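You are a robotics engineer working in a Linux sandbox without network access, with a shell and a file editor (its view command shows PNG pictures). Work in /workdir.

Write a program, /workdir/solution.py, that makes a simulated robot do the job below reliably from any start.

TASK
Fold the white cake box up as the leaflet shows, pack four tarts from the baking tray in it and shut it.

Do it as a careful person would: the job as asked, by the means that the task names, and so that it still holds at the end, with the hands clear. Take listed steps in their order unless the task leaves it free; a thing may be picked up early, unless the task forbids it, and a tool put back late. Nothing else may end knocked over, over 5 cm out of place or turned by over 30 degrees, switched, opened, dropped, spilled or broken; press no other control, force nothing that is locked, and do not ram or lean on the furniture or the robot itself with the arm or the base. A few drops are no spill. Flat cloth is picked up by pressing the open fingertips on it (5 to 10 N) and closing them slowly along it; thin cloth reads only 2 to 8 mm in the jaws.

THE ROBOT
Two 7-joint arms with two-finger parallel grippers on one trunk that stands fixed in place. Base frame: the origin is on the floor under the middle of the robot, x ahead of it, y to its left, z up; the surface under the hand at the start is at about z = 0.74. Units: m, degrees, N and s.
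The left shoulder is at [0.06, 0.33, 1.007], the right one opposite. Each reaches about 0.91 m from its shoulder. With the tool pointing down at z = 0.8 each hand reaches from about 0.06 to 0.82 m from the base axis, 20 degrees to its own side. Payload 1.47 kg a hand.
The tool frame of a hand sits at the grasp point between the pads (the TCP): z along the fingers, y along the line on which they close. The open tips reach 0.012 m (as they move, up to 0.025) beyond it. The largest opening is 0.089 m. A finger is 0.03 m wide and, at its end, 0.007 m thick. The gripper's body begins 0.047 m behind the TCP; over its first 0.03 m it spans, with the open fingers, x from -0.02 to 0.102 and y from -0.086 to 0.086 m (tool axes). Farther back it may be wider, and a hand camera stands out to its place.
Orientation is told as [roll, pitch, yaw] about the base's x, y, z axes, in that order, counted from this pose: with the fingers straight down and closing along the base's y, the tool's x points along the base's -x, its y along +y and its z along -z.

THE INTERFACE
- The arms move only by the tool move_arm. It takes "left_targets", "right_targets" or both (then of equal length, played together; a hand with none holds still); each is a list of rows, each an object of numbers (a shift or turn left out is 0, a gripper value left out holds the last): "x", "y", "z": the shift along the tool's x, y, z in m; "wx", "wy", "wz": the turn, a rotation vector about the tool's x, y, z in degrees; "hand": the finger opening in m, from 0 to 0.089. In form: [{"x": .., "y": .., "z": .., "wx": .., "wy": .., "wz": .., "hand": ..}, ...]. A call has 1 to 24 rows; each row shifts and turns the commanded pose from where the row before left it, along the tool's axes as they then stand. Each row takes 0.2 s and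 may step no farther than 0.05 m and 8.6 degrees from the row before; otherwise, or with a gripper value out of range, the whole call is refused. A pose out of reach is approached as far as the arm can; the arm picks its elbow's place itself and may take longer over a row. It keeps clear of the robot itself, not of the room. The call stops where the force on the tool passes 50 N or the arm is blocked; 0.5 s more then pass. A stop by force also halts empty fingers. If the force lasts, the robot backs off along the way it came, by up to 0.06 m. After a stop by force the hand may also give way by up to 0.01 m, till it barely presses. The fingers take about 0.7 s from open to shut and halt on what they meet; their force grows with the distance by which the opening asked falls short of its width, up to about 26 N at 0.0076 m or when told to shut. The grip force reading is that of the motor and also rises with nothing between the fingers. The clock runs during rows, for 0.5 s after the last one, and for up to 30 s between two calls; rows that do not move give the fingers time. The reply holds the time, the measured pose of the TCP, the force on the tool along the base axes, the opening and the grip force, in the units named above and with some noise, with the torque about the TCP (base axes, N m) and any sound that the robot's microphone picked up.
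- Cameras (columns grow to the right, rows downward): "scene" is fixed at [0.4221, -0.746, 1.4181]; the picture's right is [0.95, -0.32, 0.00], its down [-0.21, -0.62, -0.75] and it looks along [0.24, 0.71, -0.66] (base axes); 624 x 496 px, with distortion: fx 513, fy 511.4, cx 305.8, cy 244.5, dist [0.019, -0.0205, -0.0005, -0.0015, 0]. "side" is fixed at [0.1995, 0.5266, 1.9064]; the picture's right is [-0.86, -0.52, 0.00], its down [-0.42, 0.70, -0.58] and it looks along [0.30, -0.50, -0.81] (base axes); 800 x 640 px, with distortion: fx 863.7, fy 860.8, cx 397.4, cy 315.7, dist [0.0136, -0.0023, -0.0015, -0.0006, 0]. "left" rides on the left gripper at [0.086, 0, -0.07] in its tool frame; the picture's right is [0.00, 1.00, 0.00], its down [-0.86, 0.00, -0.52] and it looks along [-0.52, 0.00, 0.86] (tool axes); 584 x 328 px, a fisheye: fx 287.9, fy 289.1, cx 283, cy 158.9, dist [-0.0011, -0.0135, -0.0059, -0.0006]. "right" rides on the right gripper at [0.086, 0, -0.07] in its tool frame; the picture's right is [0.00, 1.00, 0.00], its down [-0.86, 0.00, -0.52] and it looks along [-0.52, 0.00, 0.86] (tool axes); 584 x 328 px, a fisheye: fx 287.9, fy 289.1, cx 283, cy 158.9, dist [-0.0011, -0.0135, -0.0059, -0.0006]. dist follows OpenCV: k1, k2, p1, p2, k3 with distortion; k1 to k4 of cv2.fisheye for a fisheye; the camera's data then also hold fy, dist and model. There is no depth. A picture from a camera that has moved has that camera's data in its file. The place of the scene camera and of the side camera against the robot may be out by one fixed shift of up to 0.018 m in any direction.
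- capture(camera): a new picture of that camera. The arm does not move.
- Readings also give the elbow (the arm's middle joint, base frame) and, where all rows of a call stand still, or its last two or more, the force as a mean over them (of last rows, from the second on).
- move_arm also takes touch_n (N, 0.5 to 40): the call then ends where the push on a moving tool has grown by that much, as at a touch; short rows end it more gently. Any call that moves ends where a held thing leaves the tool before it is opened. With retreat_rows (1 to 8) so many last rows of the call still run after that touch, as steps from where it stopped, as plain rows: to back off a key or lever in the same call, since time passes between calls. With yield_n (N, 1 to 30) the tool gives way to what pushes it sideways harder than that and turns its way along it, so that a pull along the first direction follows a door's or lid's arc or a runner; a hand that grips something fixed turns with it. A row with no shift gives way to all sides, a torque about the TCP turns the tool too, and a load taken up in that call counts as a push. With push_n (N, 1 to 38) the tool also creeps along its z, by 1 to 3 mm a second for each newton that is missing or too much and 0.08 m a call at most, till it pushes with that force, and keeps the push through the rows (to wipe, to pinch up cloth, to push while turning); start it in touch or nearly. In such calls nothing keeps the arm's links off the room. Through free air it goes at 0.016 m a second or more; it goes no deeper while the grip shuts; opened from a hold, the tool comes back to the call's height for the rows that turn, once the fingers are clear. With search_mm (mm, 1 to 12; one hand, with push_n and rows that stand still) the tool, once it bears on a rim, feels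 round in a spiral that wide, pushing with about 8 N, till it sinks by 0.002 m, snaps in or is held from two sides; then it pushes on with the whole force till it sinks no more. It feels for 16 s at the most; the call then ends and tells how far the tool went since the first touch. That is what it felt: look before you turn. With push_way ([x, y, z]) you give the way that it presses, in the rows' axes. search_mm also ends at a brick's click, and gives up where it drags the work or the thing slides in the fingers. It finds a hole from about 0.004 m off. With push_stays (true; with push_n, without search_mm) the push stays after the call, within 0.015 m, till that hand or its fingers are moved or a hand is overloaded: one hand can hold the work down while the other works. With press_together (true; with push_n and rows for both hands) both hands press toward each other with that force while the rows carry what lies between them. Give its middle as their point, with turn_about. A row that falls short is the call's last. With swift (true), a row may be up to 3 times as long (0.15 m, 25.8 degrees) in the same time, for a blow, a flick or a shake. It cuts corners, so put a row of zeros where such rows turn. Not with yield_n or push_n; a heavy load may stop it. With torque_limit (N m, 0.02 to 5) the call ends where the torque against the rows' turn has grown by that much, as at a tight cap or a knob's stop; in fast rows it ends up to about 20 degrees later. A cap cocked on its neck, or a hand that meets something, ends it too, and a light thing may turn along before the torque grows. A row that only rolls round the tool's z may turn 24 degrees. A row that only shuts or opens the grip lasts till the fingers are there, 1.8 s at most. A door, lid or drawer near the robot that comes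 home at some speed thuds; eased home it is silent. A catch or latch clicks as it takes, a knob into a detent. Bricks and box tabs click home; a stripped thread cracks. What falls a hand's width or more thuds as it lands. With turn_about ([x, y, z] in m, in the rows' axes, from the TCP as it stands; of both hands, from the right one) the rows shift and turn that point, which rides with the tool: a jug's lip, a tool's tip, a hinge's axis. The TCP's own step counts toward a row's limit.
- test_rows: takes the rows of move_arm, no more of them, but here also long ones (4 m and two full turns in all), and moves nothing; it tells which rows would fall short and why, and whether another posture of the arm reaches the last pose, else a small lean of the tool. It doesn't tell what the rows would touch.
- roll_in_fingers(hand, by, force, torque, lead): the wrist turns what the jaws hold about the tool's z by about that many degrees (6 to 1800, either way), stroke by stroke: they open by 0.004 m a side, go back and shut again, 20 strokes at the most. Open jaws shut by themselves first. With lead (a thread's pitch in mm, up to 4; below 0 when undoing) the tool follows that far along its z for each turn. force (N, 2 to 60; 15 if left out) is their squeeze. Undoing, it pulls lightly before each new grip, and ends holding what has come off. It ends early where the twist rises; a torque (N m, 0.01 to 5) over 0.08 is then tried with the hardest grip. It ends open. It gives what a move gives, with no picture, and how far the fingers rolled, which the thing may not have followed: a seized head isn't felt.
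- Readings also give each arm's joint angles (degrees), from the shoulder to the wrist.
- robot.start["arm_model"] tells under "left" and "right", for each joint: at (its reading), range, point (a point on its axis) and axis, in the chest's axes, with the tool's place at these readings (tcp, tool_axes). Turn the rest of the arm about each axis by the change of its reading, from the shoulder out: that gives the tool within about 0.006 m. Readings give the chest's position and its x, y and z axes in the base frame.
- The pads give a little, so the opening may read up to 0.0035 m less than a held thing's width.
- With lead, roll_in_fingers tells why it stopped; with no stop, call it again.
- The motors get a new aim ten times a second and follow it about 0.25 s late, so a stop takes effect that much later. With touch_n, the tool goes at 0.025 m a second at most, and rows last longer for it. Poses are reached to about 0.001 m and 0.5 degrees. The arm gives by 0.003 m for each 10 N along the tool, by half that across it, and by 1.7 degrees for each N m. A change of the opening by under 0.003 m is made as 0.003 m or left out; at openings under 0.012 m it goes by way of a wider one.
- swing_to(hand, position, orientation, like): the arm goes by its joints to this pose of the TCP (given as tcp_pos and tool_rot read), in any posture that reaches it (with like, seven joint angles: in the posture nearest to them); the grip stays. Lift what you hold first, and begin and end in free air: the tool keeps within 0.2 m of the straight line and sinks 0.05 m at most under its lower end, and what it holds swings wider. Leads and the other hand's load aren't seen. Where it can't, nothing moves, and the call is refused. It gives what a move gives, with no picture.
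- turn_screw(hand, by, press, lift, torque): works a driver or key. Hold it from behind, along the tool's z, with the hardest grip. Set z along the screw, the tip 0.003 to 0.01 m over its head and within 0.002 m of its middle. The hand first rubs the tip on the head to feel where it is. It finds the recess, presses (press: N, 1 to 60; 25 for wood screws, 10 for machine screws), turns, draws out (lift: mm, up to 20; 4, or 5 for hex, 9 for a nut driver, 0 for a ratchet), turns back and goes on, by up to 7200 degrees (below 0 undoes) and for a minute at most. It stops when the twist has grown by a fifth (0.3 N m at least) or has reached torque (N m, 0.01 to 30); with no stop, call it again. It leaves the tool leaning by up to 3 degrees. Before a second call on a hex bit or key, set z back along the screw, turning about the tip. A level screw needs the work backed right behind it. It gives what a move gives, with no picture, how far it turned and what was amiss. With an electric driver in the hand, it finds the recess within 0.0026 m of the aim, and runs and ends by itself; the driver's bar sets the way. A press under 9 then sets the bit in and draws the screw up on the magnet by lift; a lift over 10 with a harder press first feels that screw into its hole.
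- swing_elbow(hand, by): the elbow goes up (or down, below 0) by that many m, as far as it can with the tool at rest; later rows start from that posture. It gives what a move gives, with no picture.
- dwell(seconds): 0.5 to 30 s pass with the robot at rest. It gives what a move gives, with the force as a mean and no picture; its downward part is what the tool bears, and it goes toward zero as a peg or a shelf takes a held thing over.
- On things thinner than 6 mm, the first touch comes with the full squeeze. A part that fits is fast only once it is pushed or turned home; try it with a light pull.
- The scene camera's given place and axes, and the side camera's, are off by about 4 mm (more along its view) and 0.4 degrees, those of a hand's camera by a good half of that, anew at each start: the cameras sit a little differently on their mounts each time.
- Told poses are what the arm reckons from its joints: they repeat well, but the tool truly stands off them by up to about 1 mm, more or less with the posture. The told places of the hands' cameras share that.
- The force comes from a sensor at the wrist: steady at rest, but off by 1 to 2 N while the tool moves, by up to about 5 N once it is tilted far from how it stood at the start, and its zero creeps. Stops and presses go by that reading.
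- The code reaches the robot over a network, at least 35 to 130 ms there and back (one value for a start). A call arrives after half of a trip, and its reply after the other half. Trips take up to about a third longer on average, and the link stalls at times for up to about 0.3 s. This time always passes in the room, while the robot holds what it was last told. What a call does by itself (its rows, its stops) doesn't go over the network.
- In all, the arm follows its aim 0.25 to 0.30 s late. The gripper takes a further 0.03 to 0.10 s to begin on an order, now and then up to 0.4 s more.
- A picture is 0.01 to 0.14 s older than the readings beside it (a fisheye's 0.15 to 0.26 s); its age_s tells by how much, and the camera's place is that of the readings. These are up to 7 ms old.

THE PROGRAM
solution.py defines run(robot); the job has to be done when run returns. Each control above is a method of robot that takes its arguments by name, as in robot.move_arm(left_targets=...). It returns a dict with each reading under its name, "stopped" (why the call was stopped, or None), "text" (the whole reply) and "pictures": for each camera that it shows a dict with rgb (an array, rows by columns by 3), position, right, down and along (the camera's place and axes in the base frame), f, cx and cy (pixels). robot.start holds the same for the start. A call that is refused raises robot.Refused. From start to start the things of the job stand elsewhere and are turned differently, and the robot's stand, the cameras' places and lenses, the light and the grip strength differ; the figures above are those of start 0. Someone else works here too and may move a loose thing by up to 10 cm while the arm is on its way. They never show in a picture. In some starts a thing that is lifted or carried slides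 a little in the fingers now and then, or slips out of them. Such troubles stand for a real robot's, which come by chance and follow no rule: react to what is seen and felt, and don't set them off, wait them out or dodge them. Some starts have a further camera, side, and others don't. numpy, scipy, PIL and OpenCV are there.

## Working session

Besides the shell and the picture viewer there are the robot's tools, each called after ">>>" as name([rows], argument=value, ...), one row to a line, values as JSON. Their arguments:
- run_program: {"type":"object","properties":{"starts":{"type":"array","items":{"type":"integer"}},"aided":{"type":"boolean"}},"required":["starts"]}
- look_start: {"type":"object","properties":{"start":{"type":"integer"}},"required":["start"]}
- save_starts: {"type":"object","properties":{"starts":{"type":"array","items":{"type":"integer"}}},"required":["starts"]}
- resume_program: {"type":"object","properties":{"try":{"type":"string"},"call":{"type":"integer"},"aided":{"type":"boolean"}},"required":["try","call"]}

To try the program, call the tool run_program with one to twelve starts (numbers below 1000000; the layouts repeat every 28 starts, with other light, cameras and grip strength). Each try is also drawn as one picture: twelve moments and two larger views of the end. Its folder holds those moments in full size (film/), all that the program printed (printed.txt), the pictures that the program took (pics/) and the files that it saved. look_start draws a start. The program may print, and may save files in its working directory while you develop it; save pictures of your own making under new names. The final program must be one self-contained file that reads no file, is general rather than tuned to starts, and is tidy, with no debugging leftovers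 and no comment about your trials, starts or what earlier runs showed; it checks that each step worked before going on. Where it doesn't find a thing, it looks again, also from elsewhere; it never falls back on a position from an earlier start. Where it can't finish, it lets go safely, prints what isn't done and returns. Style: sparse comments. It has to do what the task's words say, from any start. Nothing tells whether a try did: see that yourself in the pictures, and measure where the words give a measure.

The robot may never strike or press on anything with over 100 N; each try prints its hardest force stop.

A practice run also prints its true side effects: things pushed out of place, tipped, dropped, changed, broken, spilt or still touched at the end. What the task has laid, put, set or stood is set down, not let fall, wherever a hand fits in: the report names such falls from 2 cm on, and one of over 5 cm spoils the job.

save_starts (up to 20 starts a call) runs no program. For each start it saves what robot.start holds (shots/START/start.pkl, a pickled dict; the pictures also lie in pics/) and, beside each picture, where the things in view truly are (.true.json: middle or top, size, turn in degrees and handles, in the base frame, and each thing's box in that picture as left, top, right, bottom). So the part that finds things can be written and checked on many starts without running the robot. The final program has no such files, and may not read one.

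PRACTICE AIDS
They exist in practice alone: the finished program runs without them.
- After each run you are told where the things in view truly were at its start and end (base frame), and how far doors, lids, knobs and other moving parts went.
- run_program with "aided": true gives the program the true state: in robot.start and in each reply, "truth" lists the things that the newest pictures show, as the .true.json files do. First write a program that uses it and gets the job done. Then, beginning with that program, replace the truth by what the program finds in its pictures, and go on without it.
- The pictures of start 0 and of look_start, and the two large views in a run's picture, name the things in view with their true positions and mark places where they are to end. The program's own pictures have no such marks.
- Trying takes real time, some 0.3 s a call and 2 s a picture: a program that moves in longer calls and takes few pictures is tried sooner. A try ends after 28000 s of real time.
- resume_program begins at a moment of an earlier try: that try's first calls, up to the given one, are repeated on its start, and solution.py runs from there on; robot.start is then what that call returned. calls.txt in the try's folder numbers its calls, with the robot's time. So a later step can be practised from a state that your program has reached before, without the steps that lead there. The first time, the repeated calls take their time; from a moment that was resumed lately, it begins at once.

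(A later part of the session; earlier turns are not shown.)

>>> run_program(starts=[1000,1006,1001,1003,1007,1005,1008], aided=true)

```text
start 1000: the program ran to its end; ended at 384 s after 239 calls; force stops 0; side effects: none; picture: runs/071_start1000/film.png
truly, at the start (base frame, m): white cake box middle [0.631, -0.171, 0.733], turned -163.0 degrees; tart middle [0.64, 0.098, 0.748], turned -17.0 degrees; white cake box inside top [0.632, -0.172, 0.735], turned -163.0 degrees; tart middle [0.726, 0.071, 0.748], turned 63.0 degrees; tart middle [0.753, 0.157, 0.748], turned 103.0 degrees; tart middle [0.667, 0.184, 0.748], turned 23.0 degrees; white cake box right front ear middle [0.501, -0.095, 0.733], turned to -0.0 degrees (shut 90.0, open 0.0); white cake box right side middle [0.533, -0.201, 0.733], turned to 0.0 degrees (shut 90.0, open 0.0); baking tray middle [0.697, 0.127, 0.736], turned -17.0 degrees; white cake box inner wall middle [0.585, -0.02, 0.733], turned to 0.0 degrees (shut 90.0, open 0.0); white cake box right back ear middle [0.564, -0.303, 0.733], turned to 0.0 degrees (shut 90.0, open 0.0); white cake box front wall middle [0.6, -0.067, 0.733], turned to -0.0 degrees (shut 90.0, open 0.0); white cake box wall top middle [0.592, -0.043, 0.733], turned to -0.0 degrees (shut 90.0, open 0.0); yellow napkin middle [0.654, 0.419, 0.747], its own corners [[0.538, 0.463, 0.736], [0.575, 0.376, 0.732], [0.712, 0.323, 0.735], [0.686, 0.477, 0.736]], 33% lying open; white cake box back wall middle [0.663, -0.274, 0.733], turned to -0.0 degrees (shut 90.0, open 0.0); white cake box left front ear middle [0.698, -0.035, 0.733], turned to -0.0 degrees (shut 90.0, open 0.0)
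truly, at the end (base frame, m): white cake box middle [0.479, -0.187, 0.733], turned -176.0 degrees; tart middle [0.64, 0.098, 0.748], turned -17.0 degrees; white cake box inside top [0.479, -0.189, 0.735], turned -176.0 degrees; tart middle [0.726, 0.071, 0.748], turned 63.0 degrees; tart middle [0.753, 0.157, 0.748], turned 103.0 degrees; tart middle [0.667, 0.184, 0.748], turned 23.0 degrees; white cake box wall top middle [0.473, -0.104, 0.776], turned to 89.5 degrees (shut 90.0, open 0.0); white cake box inner wall middle [0.473, -0.108, 0.755], turned to 89.6 degrees (shut 90.0, open 0.0); white cake box front wall middle [0.473, -0.1, 0.755], turned to 89.3 degrees (shut 90.0, open 0.0); white cake box left front ear middle [0.528, -0.1, 0.755], turned to 89.5 degrees (shut 90.0, open 0.0); white cake box right front ear middle [0.418, -0.108, 0.755], turned to 89.5 degrees (shut 90.0, open 0.0); white cake box left back ear middle [0.542, -0.267, 0.755], turned to 88.3 degrees (shut 90.0, open 0.0); white cake box right back ear middle [0.427, -0.275, 0.755], turned to 87.8 degrees (shut 90.0, open 0.0); white cake box back wall middle [0.486, -0.295, 0.733], turned to -0.1 degrees (shut 90.0, open 0.0); white cake box left side middle [0.56, -0.181, 0.755], turned to 89.1 degrees (shut 90.0, open 0.0); white cake box right side middle [0.397, -0.193, 0.755], turned to 89.1 degrees (shut 90.0, open 0.0)
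truly, parts that move: white cake box right front ear turns from 90 (shut) to 0 (open) degrees: -0 at the start, -4.9 to 146 on the way, 89.5 at the end; white cake box right side turns from 90 (shut) to 0 (open) degrees: 0 at the start, 0 to 137 on the way, 89.1 at the end; white cake box inner wall turns from 90 (shut) to 0 (open) degrees: 0 at the start, 0 to 109.1 on the way, 89.6 at the end; white cake box right back ear turns from 90 (shut) to 0 (open) degrees: 0 at the start, -4.9 to 169.9 on the way, 87.8 at the end; white cake box front wall turns from 90 (shut) to 0 (open) degrees: -0 at the start, -0 to 90.6 on the way, 89.3 at the end; white cake box wall top turns from 90 (shut) to 0 (open) degrees: -0 at the start, -0 to 91.9 on the way, 89.5 at the end; white cake box back wall turns from 90 (shut) to 0 (open) degrees: -0 at the start, -2.1 to 0.3 on the way, -0.1 at the end; white cake box left front ear turns from 90 (shut) to 0 (open) degrees: -0 at the start, -1 to 144.5 on the way, 89.5 at the end

start 1006: the program ran to its end; ended at 401 s after 246 calls; force stops 0; side effects: none; picture: runs/071_start1006/film.png
truly, at the start (base frame, m): white cake box middle [0.613, -0.1, 0.737], turned -173.0 degrees; tart middle [0.596, 0.184, 0.753], turned -4.0 degrees; white cake box inside top [0.614, -0.102, 0.739], turned -173.0 degrees; tart middle [0.586, 0.273, 0.753], turned -84.0 degrees; tart middle [0.685, 0.194, 0.753], turned 36.0 degrees; tart middle [0.675, 0.283, 0.753], turned -44.0 degrees; white cake box right side middle [0.511, -0.112, 0.737], turned to 0.0 degrees (shut 90.0, open 0.0); white cake box right front ear middle [0.498, -0.002, 0.737], turned to -0.0 degrees (shut 90.0, open 0.0); baking tray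 middle [0.635, 0.234, 0.74], turned -84.0 degrees; white cake box front wall middle [0.601, 0.008, 0.737], turned to -0.0 degrees (shut 90.0, open 0.0); white cake box right back ear middle [0.523, -0.218, 0.737], turned to 0.0 degrees (shut 90.0, open 0.0); white cake box wall top middle [0.598, 0.032, 0.737], turned to -0.0 degrees (shut 90.0, open 0.0); yellow napkin middle [0.587, 0.513, 0.752], its own corners [[0.472, 0.559, 0.74], [0.508, 0.471, 0.736], [0.644, 0.417, 0.739], [0.619, 0.571, 0.74]], 33% lying open; white cake box inner wall middle [0.595, 0.057, 0.737], turned to 0.0 degrees (shut 90.0, open 0.0); white cake box back wall middle [0.626, -0.207, 0.737], turned to -0.0 degrees (shut 90.0, open 0.0); white cake box left side middle [0.716, -0.088, 0.737], turned to 0.0 degrees (shut 90.0, open 0.0)
truly, at the end (base frame, m): white cake box middle [0.483, -0.18, 0.737], turned -178.0 degrees; tart middle [0.596, 0.184, 0.753], turned -4.0 degrees; white cake box inside top [0.483, -0.181, 0.739], turned -178.0 degrees; tart middle [0.586, 0.273, 0.753], turned -84.0 degrees; tart middle [0.685, 0.194, 0.753], turned 36.0 degrees; tart middle [0.675, 0.283, 0.753], turned -44.0 degrees; white cake box wall top middle [0.48, -0.096, 0.781], turned to 88.8 degrees (shut 90.0, open 0.0); white cake box inner wall middle [0.48, -0.1, 0.759], turned to 90.2 degrees (shut 90.0, open 0.0); white cake box front wall middle [0.48, -0.093, 0.759], turned to 89.3 degrees (shut 90.0, open 0.0); white cake box left front ear middle [0.534, -0.094, 0.759], turned to 89.5 degrees (shut 90.0, open 0.0); white cake box right front ear middle [0.425, -0.098, 0.759], turned to 89.5 degrees (shut 90.0, open 0.0); white cake box left back ear middle [0.544, -0.262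, 0.759], turned to 86.5 degrees (shut 90.0, open 0.0); white cake box right back ear middle [0.429, -0.266, 0.759], turned to 88.5 degrees (shut 90.0, open 0.0); white cake box back wall middle [0.487, -0.288, 0.737], turned to -0.1 degrees (shut 90.0, open 0.0); white cake box left side middle [0.565, -0.176, 0.759], turned to 89.0 degrees (shut 90.0, open 0.0); white cake box right side middle [0.401, -0.183, 0.759], turned to 89.0 degrees (shut 90.0, open 0.0)
truly, parts that move: white cake box right side turns from 90 (shut) to 0 (open) degrees: 0 at the start, 0 to 136.9 on the way, 89 at the end; white cake box right front ear turns from 90 (shut) to 0 (open) degrees: -0 at the start, -4.4 to 145.6 on the way, 89.5 at the end; white cake box front wall turns from 90 (shut) to 0 (open) degrees: -0 at the start, -0 to 90.6 on the way, 89.3 at the end; white cake box right back ear turns from 90 (shut) to 0 (open) degrees: 0 at the start, -4.4 to 171.7 on the way, 88.5 at the end; white cake box wall top turns from 90 (shut) to 0 (open) degrees: -0 at the start, -0 to 98.8 on the way, 88.8 at the end; white cake box inner wall turns from 90 (shut) to 0 (open) degrees: 0 at the start, 0 to 108.8 on the way, 90.2 at the end; white cake box back wall turns from 90 (shut) to 0 (open) degrees: -0 at the start, -1.9 to 0.6 on the way, -0.1 at the end; white cake box left side turns from 90 (shut) to 0 (open) degrees: 0 at the start, 0 to 134.9 on the way, 89 at the end

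start 1001: the program ran to its end; ended at 465 s after 286 calls; force stops 0; side effects: none; picture: runs/071_start1001/film.png
truly, at the start (base frame, m): white cake box middle [0.653, -0.21, 0.739], turned 52.0 degrees; tart middle [0.705, 0.224, 0.754], turned 169.0 degrees; white cake box inside top [0.651, -0.209, 0.74], turned 52.0 degrees; tart middle [0.687, 0.136, 0.754], turned -151.0 degrees; tart middle [0.599, 0.153, 0.754], turned -71.0 degrees; tart middle [0.616, 0.242, 0.754], turned -111.0 degrees; white cake box left back ear middle [0.505, -0.225, 0.739], turned to 0.0 degrees (shut 90.0, open 0.0); white cake box left lid wing middle [0.426, -0.152, 0.739], turned to 0.0 degrees (shut 90.0, open 0.0); white cake box back wall middle [0.568, -0.143, 0.739], turned to -0.0 degrees (shut 90.0, open 0.0); white cake box left side middle [0.589, -0.291, 0.739], turned to 0.0 degrees (shut 90.0, open 0.0); white cake box lid middle [0.486, -0.08, 0.739], turned to 0.0 degrees (shut 90.0, open 0.0); white cake box right back ear middle [0.632, -0.063, 0.739], turned to 0.0 degrees (shut 90.0, open 0.0); white cake box lid flap middle [0.409, -0.019, 0.739], turned to 0.0 degrees (shut 90.0, open 0.0); white cake box right lid wing middle [0.542, -0.004, 0.739], turned to 0.0 degrees (shut 90.0, open 0.0); white cake box left front ear middle [0.676, -0.359, 0.739], turned to -0.0 degrees (shut 90.0, open 0.0); white cake box right side middle [0.716, -0.129, 0.739], turned to 0.0 degrees (shut 90.0, open 0.0)
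truly, at the end (base frame, m): white cake box middle [0.481, -0.188, 0.739], turned 179.0 degrees; tart middle [0.705, 0.224, 0.754], turned 169.0 degrees; white cake box inside top [0.481, -0.189, 0.741], turned 179.0 degrees; tart middle [0.687, 0.136, 0.754], turned -151.0 degrees; tart middle [0.599, 0.153, 0.754], turned -71.0 degrees; tart middle [0.616, 0.242, 0.754], turned -111.0 degrees; white cake box wall top middle [0.483, -0.104, 0.782], turned to 85.2 degrees (shut 90.0, open 0.0); white cake box inner wall middle [0.483, -0.108, 0.761], turned to 93.8 degrees (shut 90.0, open 0.0); white cake box front wall middle [0.483, -0.101, 0.761], turned to 89.3 degrees (shut 90.0, open 0.0); white cake box left back ear middle [0.537, -0.273, 0.761], turned to 87.5 degrees (shut 90.0, open 0.0); white cake box right back ear middle [0.422, -0.271, 0.761], turned to 87.6 degrees (shut 90.0, open 0.0); white cake box back wall middle [0.479, -0.296, 0.739], turned to -0.1 degrees (shut 90.0, open 0.0); white cake box left front ear middle [0.538, -0.105, 0.761], turned to 89.5 degrees (shut 90.0, open 0.0); white cake box right front ear middle [0.428, -0.103, 0.761], turned to 89.5 degrees (shut 90.0, open 0.0); white cake box left side middle [0.563, -0.189, 0.761], turned to 88.9 degrees (shut 90.0, open 0.0); white cake box right side middle [0.4, -0.186, 0.761], turned to 88.9 degrees (shut 90.0, open 0.0)
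truly, parts that move: white cake box left back ear turns from 90 (shut) to 0 (open) degrees: 0 at the start, -1.4 to 170.3 on the way, 87.5 at the end; white cake box left lid wing turns from 90 (shut) to 0 (open) degrees: 0 at the start, 0 to 0 on the way, 0 at the end; white cake box back wall turns from 90 (shut) to 0 (open) degrees: -0 at the start, -2 to -0 on the way, -0.1 at the end; white cake box left side turns from 90 (shut) to 0 (open) degrees: 0 at the start, 0 to 134.9 on the way, 88.9 at the end; white cake box lid turns from 90 (shut) to 0 (open) degrees: 0 at the start, 0 to 0.1 on the way, 0.1 at the end; white cake box right back ear turns from 90 (shut) to 0 (open) degrees: 0 at the start, -6.7 to 171.2 on the way, 87.6 at the end; white cake box lid flap turns from 90 (shut) to 0 (open) degrees: 0 at the start, 0 to 0 on the way, 0 at the end; white cake box right lid wing turns from 90 (shut) to 0 (open) degrees: 0 at the start, 0 to 0 on the way, 0 at the end

start 1003: the program ran to its end; ended at 352 s after 220 calls; force stops 0; side effects: none; picture: runs/071_start1003/film.png
truly, at the start (base frame, m): white cake box middle [0.624, -0.262, 0.749], turned 170.0 degrees; tart middle [0.582, 0.162, 0.764], turned -99.0 degrees; white cake box inside top [0.623, -0.263, 0.75], turned 170.0 degrees; tart middle [0.584, 0.072, 0.764], turned -59.0 degrees; tart middle [0.674, 0.074, 0.764], turned -139.0 degrees; tart middle [0.672, 0.164, 0.764], turned -179.0 degrees; white cake box right front ear middle [0.542, -0.135, 0.749], turned to -0.0 degrees (shut 90.0, open 0.0); white cake box right side middle [0.522, -0.243, 0.749], turned to 0.0 degrees (shut 90.0, open 0.0); white cake box front wall middle [0.643,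 -0.155, 0.749], turned to -0.0 degrees (shut 90.0, open 0.0); white cake box wall top middle [0.647, -0.13, 0.749], turned to -0.0 degrees (shut 90.0, open 0.0); white cake box right back ear middle [0.503, -0.349, 0.749], turned to 0.0 degrees (shut 90.0, open 0.0); white cake box inner wall middle [0.651, -0.106, 0.749], turned to 0.0 degrees (shut 90.0, open 0.0); baking tray middle [0.628, 0.118, 0.751], turned -179.0 degrees; white cake box back wall middle [0.604, -0.368, 0.749], turned to -0.0 degrees (shut 90.0, open 0.0); white cake box left front ear middle [0.744, -0.171, 0.749], turned to -0.0 degrees (shut 90.0, open 0.0); white cake box right lid wing middle [0.494, -0.456, 0.749], turned to 0.0 degrees (shut 90.0, open 0.0)
truly, at the end (base frame, m): white cake box middle [0.482, -0.201, 0.749], turned 180.0 degrees; tart middle [0.582, 0.162, 0.764], turned -99.0 degrees; white cake box inside top [0.482, -0.203, 0.751], turned 180.0 degrees; tart middle [0.584, 0.072, 0.764], turned -59.0 degrees; tart middle [0.674, 0.074, 0.764], turned -139.0 degrees; tart middle [0.672, 0.164, 0.764], turned -179.0 degrees; white cake box wall top middle [0.482, -0.117, 0.792], turned to 89.9 degrees (shut 90.0, open 0.0); white cake box inner wall middle [0.482, -0.121, 0.771], turned to 89.2 degrees (shut 90.0, open 0.0); white cake box front wall middle [0.482, -0.114, 0.771], turned to 89.3 degrees (shut 90.0, open 0.0); white cake box left back ear middle [0.539, -0.285, 0.771], turned to 87.6 degrees (shut 90.0, open 0.0); white cake box right back ear middle [0.424, -0.285, 0.771], turned to 87.7 degrees (shut 90.0, open 0.0); white cake box back wall middle [0.481, -0.309, 0.749], turned to -0.1 degrees (shut 90.0, open 0.0); white cake box left front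 ear middle [0.537, -0.118, 0.771], turned to 89.5 degrees (shut 90.0, open 0.0); white cake box right front ear middle [0.428, -0.117, 0.771], turned to 89.5 degrees (shut 90.0, open 0.0); white cake box left side middle [0.564, -0.201, 0.771], turned to 89.1 degrees (shut 90.0, open 0.0); white cake box right side middle [0.4, -0.201, 0.771], turned to 89.1 degrees (shut 90.0, open 0.0)
truly, parts that move: white cake box right front ear turns from 90 (shut) to 0 (open) degrees: -0 at the start, -5.3 to 146.4 on the way, 89.5 at the end; white cake box right side turns from 90 (shut) to 0 (open) degrees: 0 at the start, 0 to 137.1 on the way, 89.1 at the end; white cake box front wall turns from 90 (shut) to 0 (open) degrees: -0 at the start, -0 to 90.6 on the way, 89.3 at the end; white cake box wall top turns from 90 (shut) to 0 (open) degrees: -0 at the start, -0 to 99.2 on the way, 89.9 at the end; white cake box right back ear turns from 90 (shut) to 0 (open) degrees: 0 at the start, -5.3 to 170.2 on the way, 87.7 at the end; white cake box inner wall turns from 90 (shut) to 0 (open) degrees: 0 at the start, 0 to 107.9 on the way, 89.2 at the end; white cake box back wall turns from 90 (shut) to 0 (open) degrees: -0 at the start, -2.1 to 0.1 on the way, -0.1 at the end; white cake box left front ear turns from 90 (shut) to 0 (open) degrees: -0 at the start, -1.3 to 144.7 on the way, 89.5 at the end

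start 1007: the program ran to its end; ended at 407 s after 256 calls; force stops 0; side effects: none; picture: runs/071_start1007/film.png
truly, at the start (base frame, m): white cake box middle [0.674, -0.151, 0.742], turned 143.0 degrees; tart middle [0.734, 0.278, 0.758], turned -171.0 degrees; white cake box inside top [0.673, -0.152, 0.744], turned 143.0 degrees; tart middle [0.648, 0.249, 0.758], turned -131.0 degrees; tart middle [0.763, 0.193, 0.758], turned 109.0 degrees; tart middle [0.678, 0.163, 0.758], turned 149.0 degrees; baking tray middle [0.706, 0.221, 0.745], turned 109.0 degrees; white cake box right back ear middle [0.527, -0.175, 0.742], turned to 0.0 degrees (shut 90.0, open 0.0); white cake box right lid wing middle [0.47, -0.265, 0.742], turned to 0.0 degrees (shut 90.0, open 0.0); yellow napkin middle [0.635, 0.5, 0.756], its own corners [[0.516, 0.536, 0.745], [0.559, 0.452, 0.741], [0.699, 0.408, 0.744], [0.662, 0.56, 0.745]], 33% lying open; white cake box right side middle [0.592, -0.089, 0.742], turned to 0.0 degrees (shut 90.0, open 0.0); white cake box right front ear middle [0.658, -0.001, 0.742], turned to -0.0 degrees (shut 90.0, open 0.0); white cake box back wall middle [0.609, -0.237, 0.742], turned to -0.0 degrees (shut 90.0, open 0.0); white cake box lid middle [0.546, -0.319, 0.742], turned to 0.0 degrees (shut 90.0, open 0.0)
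truly, at the end (base frame, m): white cake box middle [0.487, -0.173, 0.742], turned -179.0 degrees; tart middle [0.734, 0.278, 0.758], turned -171.0 degrees; white cake box inside top [0.487, -0.175, 0.744], turned -179.0 degrees; tart middle [0.648, 0.249, 0.758], turned -131.0 degrees; tart middle [0.763, 0.193, 0.758], turned 109.0 degrees; tart middle [0.678, 0.163, 0.758], turned 149.0 degrees; white cake box wall top middle [0.485, -0.09, 0.785], turned to 90.2 degrees (shut 90.0, open 0.0); white cake box inner wall middle [0.485, -0.094, 0.764], turned to 88.9 degrees (shut 90.0, open 0.0); white cake box front wall middle [0.485, -0.087, 0.764], turned to 89.3 degrees (shut 90.0, open 0.0); white cake box left back ear middle [0.546, -0.257, 0.764], turned to 86.9 degrees (shut 90.0, open 0.0); white cake box right back ear middle [0.432, -0.259, 0.763], turned to 87.5 degrees (shut 90.0, open 0.0); white cake box left front ear middle [0.539, -0.089, 0.764], turned to 89.5 degrees (shut 90.0, open 0.0); white cake box back wall middle [0.489, -0.282, 0.742], turned to -0.1 degrees (shut 90.0, open 0.0); white cake box right front ear middle [0.431, -0.091, 0.763], turned to 89.6 degrees (shut 90.0, open 0.0); white cake box left side middle [0.568, -0.171, 0.764], turned to 89.1 degrees (shut 90.0, open 0.0); white cake box right side middle [0.406, -0.175, 0.764], turned to 91.0 degrees (shut 90.0, open 0.0)
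truly, parts that move: white cake box right back ear turns from 90 (shut) to 0 (open) degrees: 0 at the start, -5.4 to 170.3 on the way, 87.5 at the end; white cake box right lid wing turns from 90 (shut) to 0 (open) degrees: 0 at the start, 0 to 0 on the way, 0 at the end; white cake box right side turns from 90 (shut) to 0 (open) degrees: 0 at the start, 0 to 137.1 on the way, 91 at the end; white cake box right front ear turns from 90 (shut) to 0 (open) degrees: -0 at the start, -5.4 to 145.9 on the way, 89.6 at the end; white cake box back wall turns from 90 (shut) to 0 (open) degrees: -0 at the start, -2.1 to 0.5 on the way, -0.1 at the end; white cake box lid turns from 90 (shut) to 0 (open) degrees: 0 at the start, 0 to 0 on the way, -0 at the end; white cake box lid flap turns from 90 (shut) to 0 (open) degrees: 0 at the start, 0 to 0 on the way, 0 at the end; white cake box left lid wing turns from 90 (shut) to 0 (open) degrees: 0 at the start, 0 to 0 on the way, 0 at the end

start 1005: the program ran to its end; ended at 376 s after 226 calls; force stops 0; side effects: none; picture: runs/071_start1005/film.png
truly, at the start (base frame, m): white cake box middle [0.64, -0.181, 0.734], turned -172.0 degrees; tart middle [0.528, 0.128, 0.749], turned -102.0 degrees; white cake box inside top [0.64, -0.183, 0.736], turned -172.0 degrees; tart middle [0.595, 0.068, 0.749], turned 178.0 degrees; tart middle [0.655, 0.135, 0.749], turned 138.0 degrees; tart middle [0.588, 0.195, 0.749], turned -142.0 degrees; white cake box right side middle [0.537, -0.195, 0.734], turned to 0.0 degrees (shut 90.0, open 0.0); white cake box right front ear middle [0.523, -0.086, 0.734], turned to -0.0 degrees (shut 90.0, open 0.0); white cake box right back ear middle [0.552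, -0.302, 0.734], turned to 0.0 degrees (shut 90.0, open 0.0); white cake box front wall middle [0.625, -0.074, 0.734], turned to -0.0 degrees (shut 90.0, open 0.0); white cake box back wall middle [0.654, -0.289, 0.734], turned to -0.0 degrees (shut 90.0, open 0.0); white cake box wall top middle [0.622, -0.05, 0.734], turned to -0.0 degrees (shut 90.0, open 0.0); white cake box right lid wing middle [0.576, -0.406, 0.734], turned to 0.0 degrees (shut 90.0, open 0.0); baking tray middle [0.591, 0.132, 0.737], turned 138.0 degrees; white cake box inner wall middle [0.618, -0.025, 0.734], turned to 0.0 degrees (shut 90.0, open 0.0); white cake box lid middle [0.668, -0.391, 0.734], turned to 0.0 degrees (shut 90.0, open 0.0)
truly, at the end (base frame, m): white cake box middle [0.482, -0.208, 0.734], turned -178.0 degrees; tart middle [0.528, 0.128, 0.749], turned -102.0 degrees; white cake box inside top [0.482, -0.21, 0.736], turned -178.0 degrees; tart middle [0.595, 0.068, 0.749], turned 178.0 degrees; tart middle [0.655, 0.135, 0.749], turned 138.0 degrees; tart middle [0.588, 0.195, 0.749], turned -142.0 degrees; white cake box wall top middle [0.48, -0.125, 0.777], turned to 89.0 degrees (shut 90.0, open 0.0); white cake box inner wall middle [0.48, -0.129, 0.756], turned to 90.1 degrees (shut 90.0, open 0.0); white cake box front wall middle [0.48, -0.122, 0.756], turned to 89.3 degrees (shut 90.0, open 0.0); white cake box left front ear middle [0.534, -0.123, 0.756], turned to 89.5 degrees (shut 90.0, open 0.0); white cake box right front ear middle [0.425, -0.127, 0.756], turned to 89.5 degrees (shut 90.0, open 0.0); white cake box left back ear middle [0.542, -0.291, 0.756], turned to 86.7 degrees (shut 90.0, open 0.0); white cake box right back ear middle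 [0.427, -0.294, 0.756], turned to 87.7 degrees (shut 90.0, open 0.0); white cake box back wall middle [0.485, -0.317, 0.734], turned to -0.2 degrees (shut 90.0, open 0.0); white cake box left side middle [0.564, -0.206, 0.756], turned to 89.1 degrees (shut 90.0, open 0.0); white cake box right side middle [0.4, -0.211, 0.756], turned to 89.1 degrees (shut 90.0, open 0.0)
truly, parts that move: white cake box right side turns from 90 (shut) to 0 (open) degrees: 0 at the start, 0 to 138.4 on the way, 89.1 at the end; white cake box right front ear turns from 90 (shut) to 0 (open) degrees: -0 at the start, -7.6 to 145.8 on the way, 89.5 at the end; white cake box right back ear turns from 90 (shut) to 0 (open) degrees: 0 at the start, -7.6 to 169.8 on the way, 87.7 at the end; white cake box front wall turns from 90 (shut) to 0 (open) degrees: -0 at the start, -0 to 90.6 on the way, 89.3 at the end; white cake box back wall turns from 90 (shut) to 0 (open) degrees: -0 at the start, -2 to 0.3 on the way, -0.2 at the end; white cake box wall top turns from 90 (shut) to 0 (open) degrees: -0 at the start, -0 to 98.4 on the way, 89 at the end; white cake box right lid wing turns from 90 (shut) to 0 (open) degrees: 0 at the start, 0 to 0 on the way, 0 at the end; white cake box inner wall turns from 90 (shut) to 0 (open) degrees: 0 at the start, 0 to 108 on the way, 90.1 at the end

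start 1008: the program ran to its end; ended at 404 s after 260 calls; force stops 0; side effects: none; picture: runs/071_start1008/film.png
truly, at the start (base frame, m): white cake box middle [0.651, -0.235, 0.748], turned 91.0 degrees; tart middle [0.603, 0.118, 0.764], turned 143.0 degrees; white cake box inside top [0.649, -0.235, 0.75], turned 91.0 degrees; tart middle [0.691, 0.137, 0.764], turned 103.0 degrees; tart middle [0.584, 0.206, 0.764], turned -137.0 degrees; tart middle [0.671, 0.225, 0.764], turned -177.0 degrees; white cake box right lid wing middle [0.435, -0.146, 0.748], turned to 0.0 degrees (shut 90.0, open 0.0); white cake box lid middle [0.44, -0.24, 0.748], turned to 0.0 degrees (shut 90.0, open 0.0); white cake box lid flap middle [0.341, -0.242, 0.748], turned to 0.0 degrees (shut 90.0, open 0.0); white cake box back wall middle [0.543, -0.237, 0.748], turned to -0.0 degrees (shut 90.0, open 0.0); white cake box right back ear middle [0.541, -0.135, 0.748], turned to 0.0 degrees (shut 90.0, open 0.0); white cake box left lid wing middle [0.439, -0.333, 0.748], turned to 0.0 degrees (shut 90.0, open 0.0); white cake box left back ear middle [0.546, -0.34, 0.748], turned to 0.0 degrees (shut 90.0, open 0.0); baking tray middle [0.637, 0.171, 0.751], turned 103.0 degrees; white cake box right side middle [0.648, -0.132, 0.748], turned to 0.0 degrees (shut 90.0, open 0.0); white cake box left side middle [0.653, -0.338, 0.748], turned to 0.0 degrees (shut 90.0, open 0.0)
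truly, at the end (base frame, m): white cake box middle [0.483, -0.181, 0.748], turned 179.0 degrees; tart middle [0.603, 0.118, 0.764], turned 143.0 degrees; white cake box inside top [0.483, -0.183, 0.75], turned 179.0 degrees; tart middle [0.691, 0.137, 0.764], turned 103.0 degrees; tart middle [0.584, 0.206, 0.764], turned -137.0 degrees; tart middle [0.671, 0.225, 0.764], turned -177.0 degrees; white cake box wall top middle [0.484, -0.098, 0.791], turned to 89.7 degrees (shut 90.0, open 0.0); white cake box inner wall middle [0.484, -0.101, 0.77], turned to 89.4 degrees (shut 90.0, open 0.0); white cake box front wall middle [0.484, -0.094, 0.77], turned to 89.3 degrees (shut 90.0, open 0.0); white cake box left front ear middle [0.539, -0.098, 0.77], turned to 89.5 degrees (shut 90.0, open 0.0); white cake box right front ear middle [0.43, -0.097, 0.77], turned to 89.5 degrees (shut 90.0, open 0.0); white cake box left back ear middle [0.54, -0.267, 0.77], turned to 86.4 degrees (shut 90.0, open 0.0); white cake box right back ear middle [0.425, -0.264, 0.77], turned to 88.0 degrees (shut 90.0, open 0.0); white cake box back wall middle [0.482, -0.289, 0.748], turned to -0.1 degrees (shut 90.0, open 0.0); white cake box left side middle [0.565, -0.182, 0.77], turned to 89.2 degrees (shut 90.0, open 0.0); white cake box right side middle [0.401, -0.18, 0.77], turned to 89.2 degrees (shut 90.0, open 0.0)
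truly, parts that move: white cake box right lid wing turns from 90 (shut) to 0 (open) degrees: 0 at the start, 0 to 0 on the way, 0 at the end; white cake box lid turns from 90 (shut) to 0 (open) degrees: 0 at the start, 0 to 0.1 on the way, 0.1 at the end; white cake box lid flap turns from 90 (shut) to 0 (open) degrees: 0 at the start, 0 to 0 on the way, 0 at the end; white cake box back wall turns from 90 (shut) to 0 (open) degrees: -0 at the start, -2.1 to 0.3 on the way, -0.1 at the end; white cake box right back ear turns from 90 (shut) to 0 (open) degrees: 0 at the start, -6 to 170.8 on the way, 88 at the end; white cake box left lid wing turns from 90 (shut) to 0 (open) degrees: 0 at the start, 0 to 0 on the way, 0 at the end; white cake box left back ear turns from 90 (shut) to 0 (open) degrees: 0 at the start, -0.3 to 168.3 on the way, 86.4 at the end; white cake box right side turns from 90 (shut) to 0 (open) degrees: 0 at the start, 0 to 137.4 on the way, 89.2 at the end
```

```bash
cd /workdir && ./L 071 "MODE|Trouble|locked|DONE|Trace|roll the|fold up the back"
```

```text
#### 071_start1000 09:18:07 calls 238
MODE 4
== 159 244s roll the front wall over and lock it
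Trouble with "roll the front wall over and lock it": forced edge.
== 188 300s roll the front wall over and lock it
238 locked L(-6,-79,110)F(-0,0,0) R(-4,110,110)F(-0,-0,-0) box(-1,-2,-0)  2
== 238 384s fold up the back wall
#### 071_start1001 09:18:07 calls 286
MODE 3
== 198 310s roll the front wall over and lock it
Trouble with "roll the front wall over and lock it": the front wall slipped off the finger.
== 221 353s roll the front wall over and lock it
Trouble with "roll the front wall over and lock it": forced after sink_tabs.
== 269 441s roll the front wall over and lock it
286 locked L(-4,-80,110)F(-0,-0,0) R(-5,90,110)F(0,-0,-1)w86.8 box(-0,-0,-0) iw=94 wt=85  2
== 286 465s fold up the back wall
#### 071_start1003 09:18:07 calls 219
MODE 2
== 160 253s roll the front wall over and lock it
Trouble with "roll the front wall over and lock it": forced after squeeze_front.
== 202 327s roll the front wall over and lock it
219 locked L(-5,-77,110)F(0,0,0) R(-2,94,110)F(0,-0,0)w88.9 box(-1,0,0)  2
== 219 352s fold up the back wall
#### 071_start1005 09:18:07 calls 226
MODE 0
== 159 255s roll the front wall over and lock it
Trouble with "roll the front wall over and lock it": forced after square_sides.
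== 175 287s roll the front wall over and lock it
226 locked L(-7,-78,110)F(-0,0,0) R(-3,113,111)F(-0,0,0) box(-1,-2,0)  2
== 226 375s fold up the back wall
#### 071_start1006 09:18:07 calls 246
MODE 4
== 161 254s roll the front wall over and lock it
Trouble with "roll the front wall over and lock it": forced edge.
== 190 311s roll the front wall over and lock it
246 locked L(-5,-79,110)F(1,-0,-0) R(-4,113,110)F(-1,-0,0) box(-1,1,-0)  2
== 246 401s fold up the back wall
#### 071_start1007 09:18:07 calls 256
MODE 2
== 171 260s roll the front wall over and lock it
Trouble with "roll the front wall over and lock it": forced after squeeze_front.
== 213 332s roll the front wall over and lock it
Trouble with "roll the front wall over and lock it": the front wall slipped off the finger.
== 239 384s roll the front wall over and lock it
256 locked L(-7,-79,110)F(1,0,0) R(-3,93,110)F(0,1,-1)w88.8 box(-1,-1,-1)  2
== 256 407s fold up the back wall
#### 071_start1008 09:18:07 calls 260
MODE 1
== 185 279s roll the front wall over and lock it
Trouble with "roll the front wall over and lock it": forced after roll_front.
== 209 322s roll the front wall over and lock it
260 locked L(-7,-78,110)F(-0,-1,0) R(-5,111,110)F(0,-0,-0) box(-1,-0,-0)  2
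== 260 404s fold up the back wall
```

```bash
cd /workdir && for s in 1001 1007; do echo "### $s"; sed -n '/roll the front/,$p' runs/071_start$s/log.txt | cut -c1-150; done; echo; for d in runs/071*; do grep -A1 -E " off " $d/log.txt | grep fit | cut -c1-130; done
```

```text
### 1001
== 198 310s roll the front wall over and lock it
201   fit q0.98 (488,-175,178) err(-0.5,-0.9,0.3,-0.0) rfe~75
203 prop L(0,-154,53)F(-0,-1,0) R(0,88,79)F(1,0,-1)w88.8 box(0,7,-0) fw=42 lfe=74 rfe=74 wt=1 
206 pin R(-1,88,38)F(0,0,5)w90.0 box(0,7,-0) fw=38 lfe=78 ls=84 rfe=81 rs=86 
208 roll L(0,-56,18)F(0,-0,0) R(-2,88,30)F(1,1,7)w90.7 box(0,7,-0) fw=40 lfe=88 ls=92 rfe=88 rs=92 
210 off L(0,-126,119)F(-1,-0,-0)w66.5 box(0,7,-0) 
212   fit q0.82 (488,-183,178) err(0.2,-1.0,0.3,-0.2) fw~38/40 wt~4/1 rs~94/92 rfe~90 ls~91/92 lfe~90/88
Trouble with "roll the front wall over and lock it": the front wall slipped off the finger.
212 trouble box(0,-1,-0) 
== 221 353s roll the front wall over and lock it
223   fit q0.99 (488,-183,178) err(0.4,-0.7,0.3,-0.1) rs~74/74 rfe~69/74 ls~74/72 lfe~73/74
227   fit q0.98 (488,-183,178) err(0.1,-1.3,0.3,-0.1)
229 prop L(-1,-154,53)F(-1,-0,-0) R(-1,87,76)F(0,0,-1)w88.8 box(1,7,-0) lfe=74 ls=72 rbe=87 rfe=74 rs=74 
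232 pin R(-1,88,39)F(0,1,4)w90.0 box(1,7,-0) lfe=81 ls=86 rfe=79 rs=84 
234 roll L(-1,-50,23)F(-2,4,7) R(-3,87,31)F(-0,0,9)w91.2 box(1,7,-0) fw=87 iw=57 lfe=90 ls=92 rfe=90 rs=92 wt=89 
236 off L(1,-126,119)F(-1,-0,-0)w66.0 box(1,7,-0) fw=49 iw=27 wt=45 
238   fit q0.77 (486,-191,179) err(-1.3,-0.9,0.3,-0.6) fw~48/49 wt~44/45 iw~32/27 rs~95/92 rfe~90 ls~91/92 lfe~90/90
240 pinch L(-35,-108,43)F(-2,-2,1)w37.6 box(-1,-1,-1) fw=60 wt=54 
241 pinch L(-35,-88,46)F(-2,-1,0)w37.2 box(-1,-1,-1) fw=73 iw=29 rbe=88 
242 pinch L(-36,-75,48)F(-3,-4,1)w37.6 box(-1,-1,-1) fw=87 iw=28 wt=45 
243 pinch L(-35,-70,42)F(1,-1,1)w37.6 box(-1,-1,-1) fw=90 iw=32 wt=58 
244 pinch L(-35,-70,34)F(0,-2,3)w37.6 box(-1,-1,-1) iw=43 wt=71 
   ! 245 stopped in row 4 (left hand): the held thing left the tool
246 pinch L(-36,-72,21)F(-2,-0,3)w32.9 box(-1,-1,-1) iw=52 wt=82 
248 freed R(-3,80,78)F(0,0,-1)w88.8 box(-0,0,0) ls=89 rs=89 wt=84 
249 pinch L(-35,-76,11)F(0,-0,5)w26.0 box(-0,0,0) iw=59 wt=96 
250 pinch box(-0,-1,0) iw=64 wt=93 
251 pinch L(-35,-79,12)F(1,0,1)w18.0 box(-0,0,0) iw=86 wt=81 
252 pinch L(-35,-82,13)F(0,0,-0)w15.6 box(-0,-2,0) iw=93 wt=76 
253 pinch box(-0,-3,0) iw=104 wt=70 
254 shut box(-0,1,0) iw=109 
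257 bear R(65,-84,49)F(1,2,15) box(-0,1,0) wt=72 
   ! 258 heard: click, click
258 opened box(-0,0,0) iw=96 wt=84 
Trouble with "roll the front wall over and lock it": forced after sink_tabs.
261 trouble L(-35,-83,78)F(0,-0,0)w30.4 R(-0,109,78)F(0,-0,-1) box(-0,0,0) 
== 269 441s roll the front wall over and lock it
271   fit q1.00 (486,-191,179) err(-0.3,0.2,0.3,0.1) fw~90/89 wt~78/85 iw~93/94 rs~89/89
275   fit q0.99 (486,-192,179) err(-0.0,-1.0,0.3,0.2) wt~86/85
278   fit q0.93 (485,-191,179) err(-1.4,-0.1,0.3,0.1) rbe~86/88
281 press L(-1,-83,45)F(2,0,30) R(-1,87,79)F(0,-0,-1)w86.8 box(-2,1,0) 
286   fit q0.98 (481,-188,179) err(-0.2,-0.4,0.3,-0.1)
286 locked L(-4,-80,110)F(-0,-0,0) R(-5,90,110)F(0,-0,-1)w86.8 box(-0,-0,-0) iw=94 wt=85  2
== 286 465s fold up the back wall
### 1007
== 171 260s roll the front wall over and lock it
174   fit q0.90 (483,-171,180) err(0.5,-0.0,0.3,-0.2) rfe~75 ls~66/67
176 prop L(-1,-155,53)F(-0,-0,0) R(-1,89,78)F(0,-0,-0)w88.8 box(-1,6,-0) fw=42 lfe=73 rfe=75 wt=1 
179 pin R(-1,88,38)F(1,0,5)w90.5 box(-1,6,-0) fw=39 lfe=77 ls=82 rfe=80 rs=85 
181 roll L(-1,-49,27)F(0,4,11) R(-1,88,30)F(1,0,8)w91.2 box(-1,6,-0) fw=91 iw=35 lfe=90 ls=91 rfe=90 rs=92 wt=99 
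183 off L(-0,-127,119)F(1,0,0)w66.0 box(-1,6,-0) fw=50 iw=14 wt=52 
185   fit q0.87 (483,-178,180) err(-1.1,-0.7,0.3,-0.4) fw~48/50 wt~42/52 iw~31/14 rs~95/92 rfe~90/90 ls~90/92 lfe~90
187 pinch L(-35,-108,43)F(-0,-1,1)w37.7 box(-1,-1,-0) fw=62 wt=63 
188 pinch L(-34,-87,46)F(0,-1,1)w37.7 box(-1,-1,-0) fw=75 
189 pinch L(-35,-76,48)F(-0,-3,0)w37.9 box(-1,-1,-0) fw=85 wt=55 
190 pinch L(-34,-70,43)F(1,-0,2)w37.7 box(-1,-1,-0) fw=89 iw=17 wt=71 
191 pinch L(-35,-69,34)F(1,-0,3)w37.7 box(-1,0,-0) iw=27 wt=87 
   ! 192 stopped in row 4 (left hand): the held thing left the tool
193 pinch L(-36,-71,23)F(0,0,5)w31.7 box(-1,0,-0) iw=33 wt=99 
195 freed R(-1,81,79)F(0,-0,0)w88.8 box(-1,0,-0) 
   ! 196 stopped in row 4 (left hand): the held thing left the tool
197 pinch L(-38,-77,15)F(2,-4,12)w24.0 box(-2,0,-0) iw=59 wt=96 
198 pinch L(-37,-77,15)F(-1,1,7)w24.5 box(-2,-1,-0) rs=90 
199 pinch L(-36,-79,15)F(-1,1,5)w19.2 box(-1,-1,1) iw=77 ls=89 wt=86 
200 pinch box(-1,-2,1) iw=92 rs=88 wt=76 
201 pinch L(-35,-83,15)F(-1,2,4)w13.9 box(-0,-3,1) iw=97 wt=74 
202 shut box(-1,0,1) iw=108 
Trouble with "roll the front wall over and lock it": forced after squeeze_front.
202 trouble box(-1,0,1) 
== 213 332s roll the front wall over and lock it
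215   fit q1.00 (482,-178,181) err(-1.9,-1.3,0.3,0.2) fw~88/90 wt~24/76 iw~51/103 rs~90/88 rfe~80/90 lfe~81/90
219   fit q0.85 (485,-176,180) err(1.0,0.6,0.3,0.7) fw~56/90 wt~86/76 iw~93/103 rfe~89/90 lfe~89
221 prop L(0,-154,53)F(0,0,0) R(2,89,79)F(0,1,-0)w88.8 box(1,1,1) iw=103 wt=76 
224 pin R(1,87,40)F(3,-0,8)w89.5 box(-5,1,1) iw=101 rs=92 wt=78 
226 roll L(0,-54,18)F(0,1,0) box(-6,1,1) 
228 off L(1,-127,118)F(1,0,0)w66.0 box(-6,1,1) 
230   fit q0.59 (489,-178,181) err(-1.9,-0.6,0.3,-0.1) fw~25/89 wt~0/79 iw~0/100 rs~97/92
Trouble with "roll the front wall over and lock it": the front wall slipped off the finger.
230 trouble box(-6,1,1) 
== 239 384s roll the front wall over and lock it
241   fit q1.00 (491,-178,181) err(0.8,-0.9,0.3,0.2) fw~88/89 wt~24/80 iw~59/99 rs~89/92 rfe~81/90 lfe~80/90
245   fit q0.91 (490,-176,181) err(0.5,0.7,0.3,0.1) wt~86/80 iw~93/99 rfe~89 lfe~89/90
248   fit q0.95 (491,-178,181) err(0.5,-0.7,0.3,0.2) wt~86/80 iw~93/99
   ! 250 heard: click, click
251 press L(-1,-83,46)F(2,0,30) R(0,89,77)F(0,0,0)w88.8 box(-0,-1,0) iw=89 wt=90 
256   fit q0.98 (486,-174,182) err(-1.4,-0.6,0.3,-0.5)
256 locked L(-7,-79,110)F(1,0,0) R(-3,93,110)F(0,1,-1)w88.8 box(-1,-1,-1)  2
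== 256 407s fold up the back wall

173   fit q0.75 (483,-184,183) err(-2.0,-1.6,-0.3,-0.1) fw~48/49 wt~44/42 iw~32/29 rs~95/92 rfe~90 ls~89/92 lfe~90/89
205   fit q0.71 (485,-189,183) err(-0.1,-1.9,-0.3,-0.1) fw~42/46 wt~35/42 iw~43/29 rs~96/92 rfe~90/88 ls~89/92 lfe~90
212   fit q0.82 (488,-183,178) err(0.2,-1.0,0.3,-0.2) fw~38/40 wt~4/1 rs~94/92 rfe~90 ls~91/92 lfe~90/88
238   fit q0.77 (486,-191,179) err(-1.3,-0.9,0.3,-0.6) fw~48/49 wt~44/45 iw~32/27 rs~95/92 rfe~90 ls~91/92 lfe~90/90
174   fit q0.84 (486,-205,179) err(-0.4,-0.4,0.2,-0.2) fw~50/51 wt~43/52 iw~29/14 rs~92/92 rfe~90/88 ls~91/92 lfe~90
192   fit q0.89 (485,-213,181) err(-0.5,-0.9,-0.5,-0.2) fw~50/50 wt~43/51 iw~31/20 rs~94/92 rfe~90/90 ls~92/92 lfe~90
175   fit q0.95 (487,-180,182) err(-1.3,-0.2,-0.1,0.2) fw~50/50 wt~40/52 iw~28/14 rs~93/92 rfe~90 ls~91/91 lfe~90/88
207   fit q0.91 (487,-183,182) err(-1.0,-0.3,-0.1,0.0) fw~44/44 wt~31/52 iw~39/13 rs~94/92 rfe~90/88 ls~91/92 lfe~90
185   fit q0.87 (483,-178,180) err(-1.1,-0.7,0.3,-0.4) fw~48/50 wt~42/52 iw~31/14 rs~95/92 rfe~90/90 ls~90/92 lfe~90
230   fit q0.59 (489,-178,181) err(-1.9,-0.6,0.3,-0.1) fw~25/89 wt~0/79 iw~0/100 rs~97/92
199   fit q0.92 (488,-183,179) err(-0.3,-0.4,-0.9,0.2) wt~45/47 iw~29/24 rs~94/92 rfe~90 ls~91/92 lfe~90/89
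226   fit q0.94 (488,-183,179) err(-0.1,0.1,-0.9,0.2) fw~41/44 wt~36/47 iw~41/24 rs~94/92 rfe~90/88 ls~92/92 lfe~90
```

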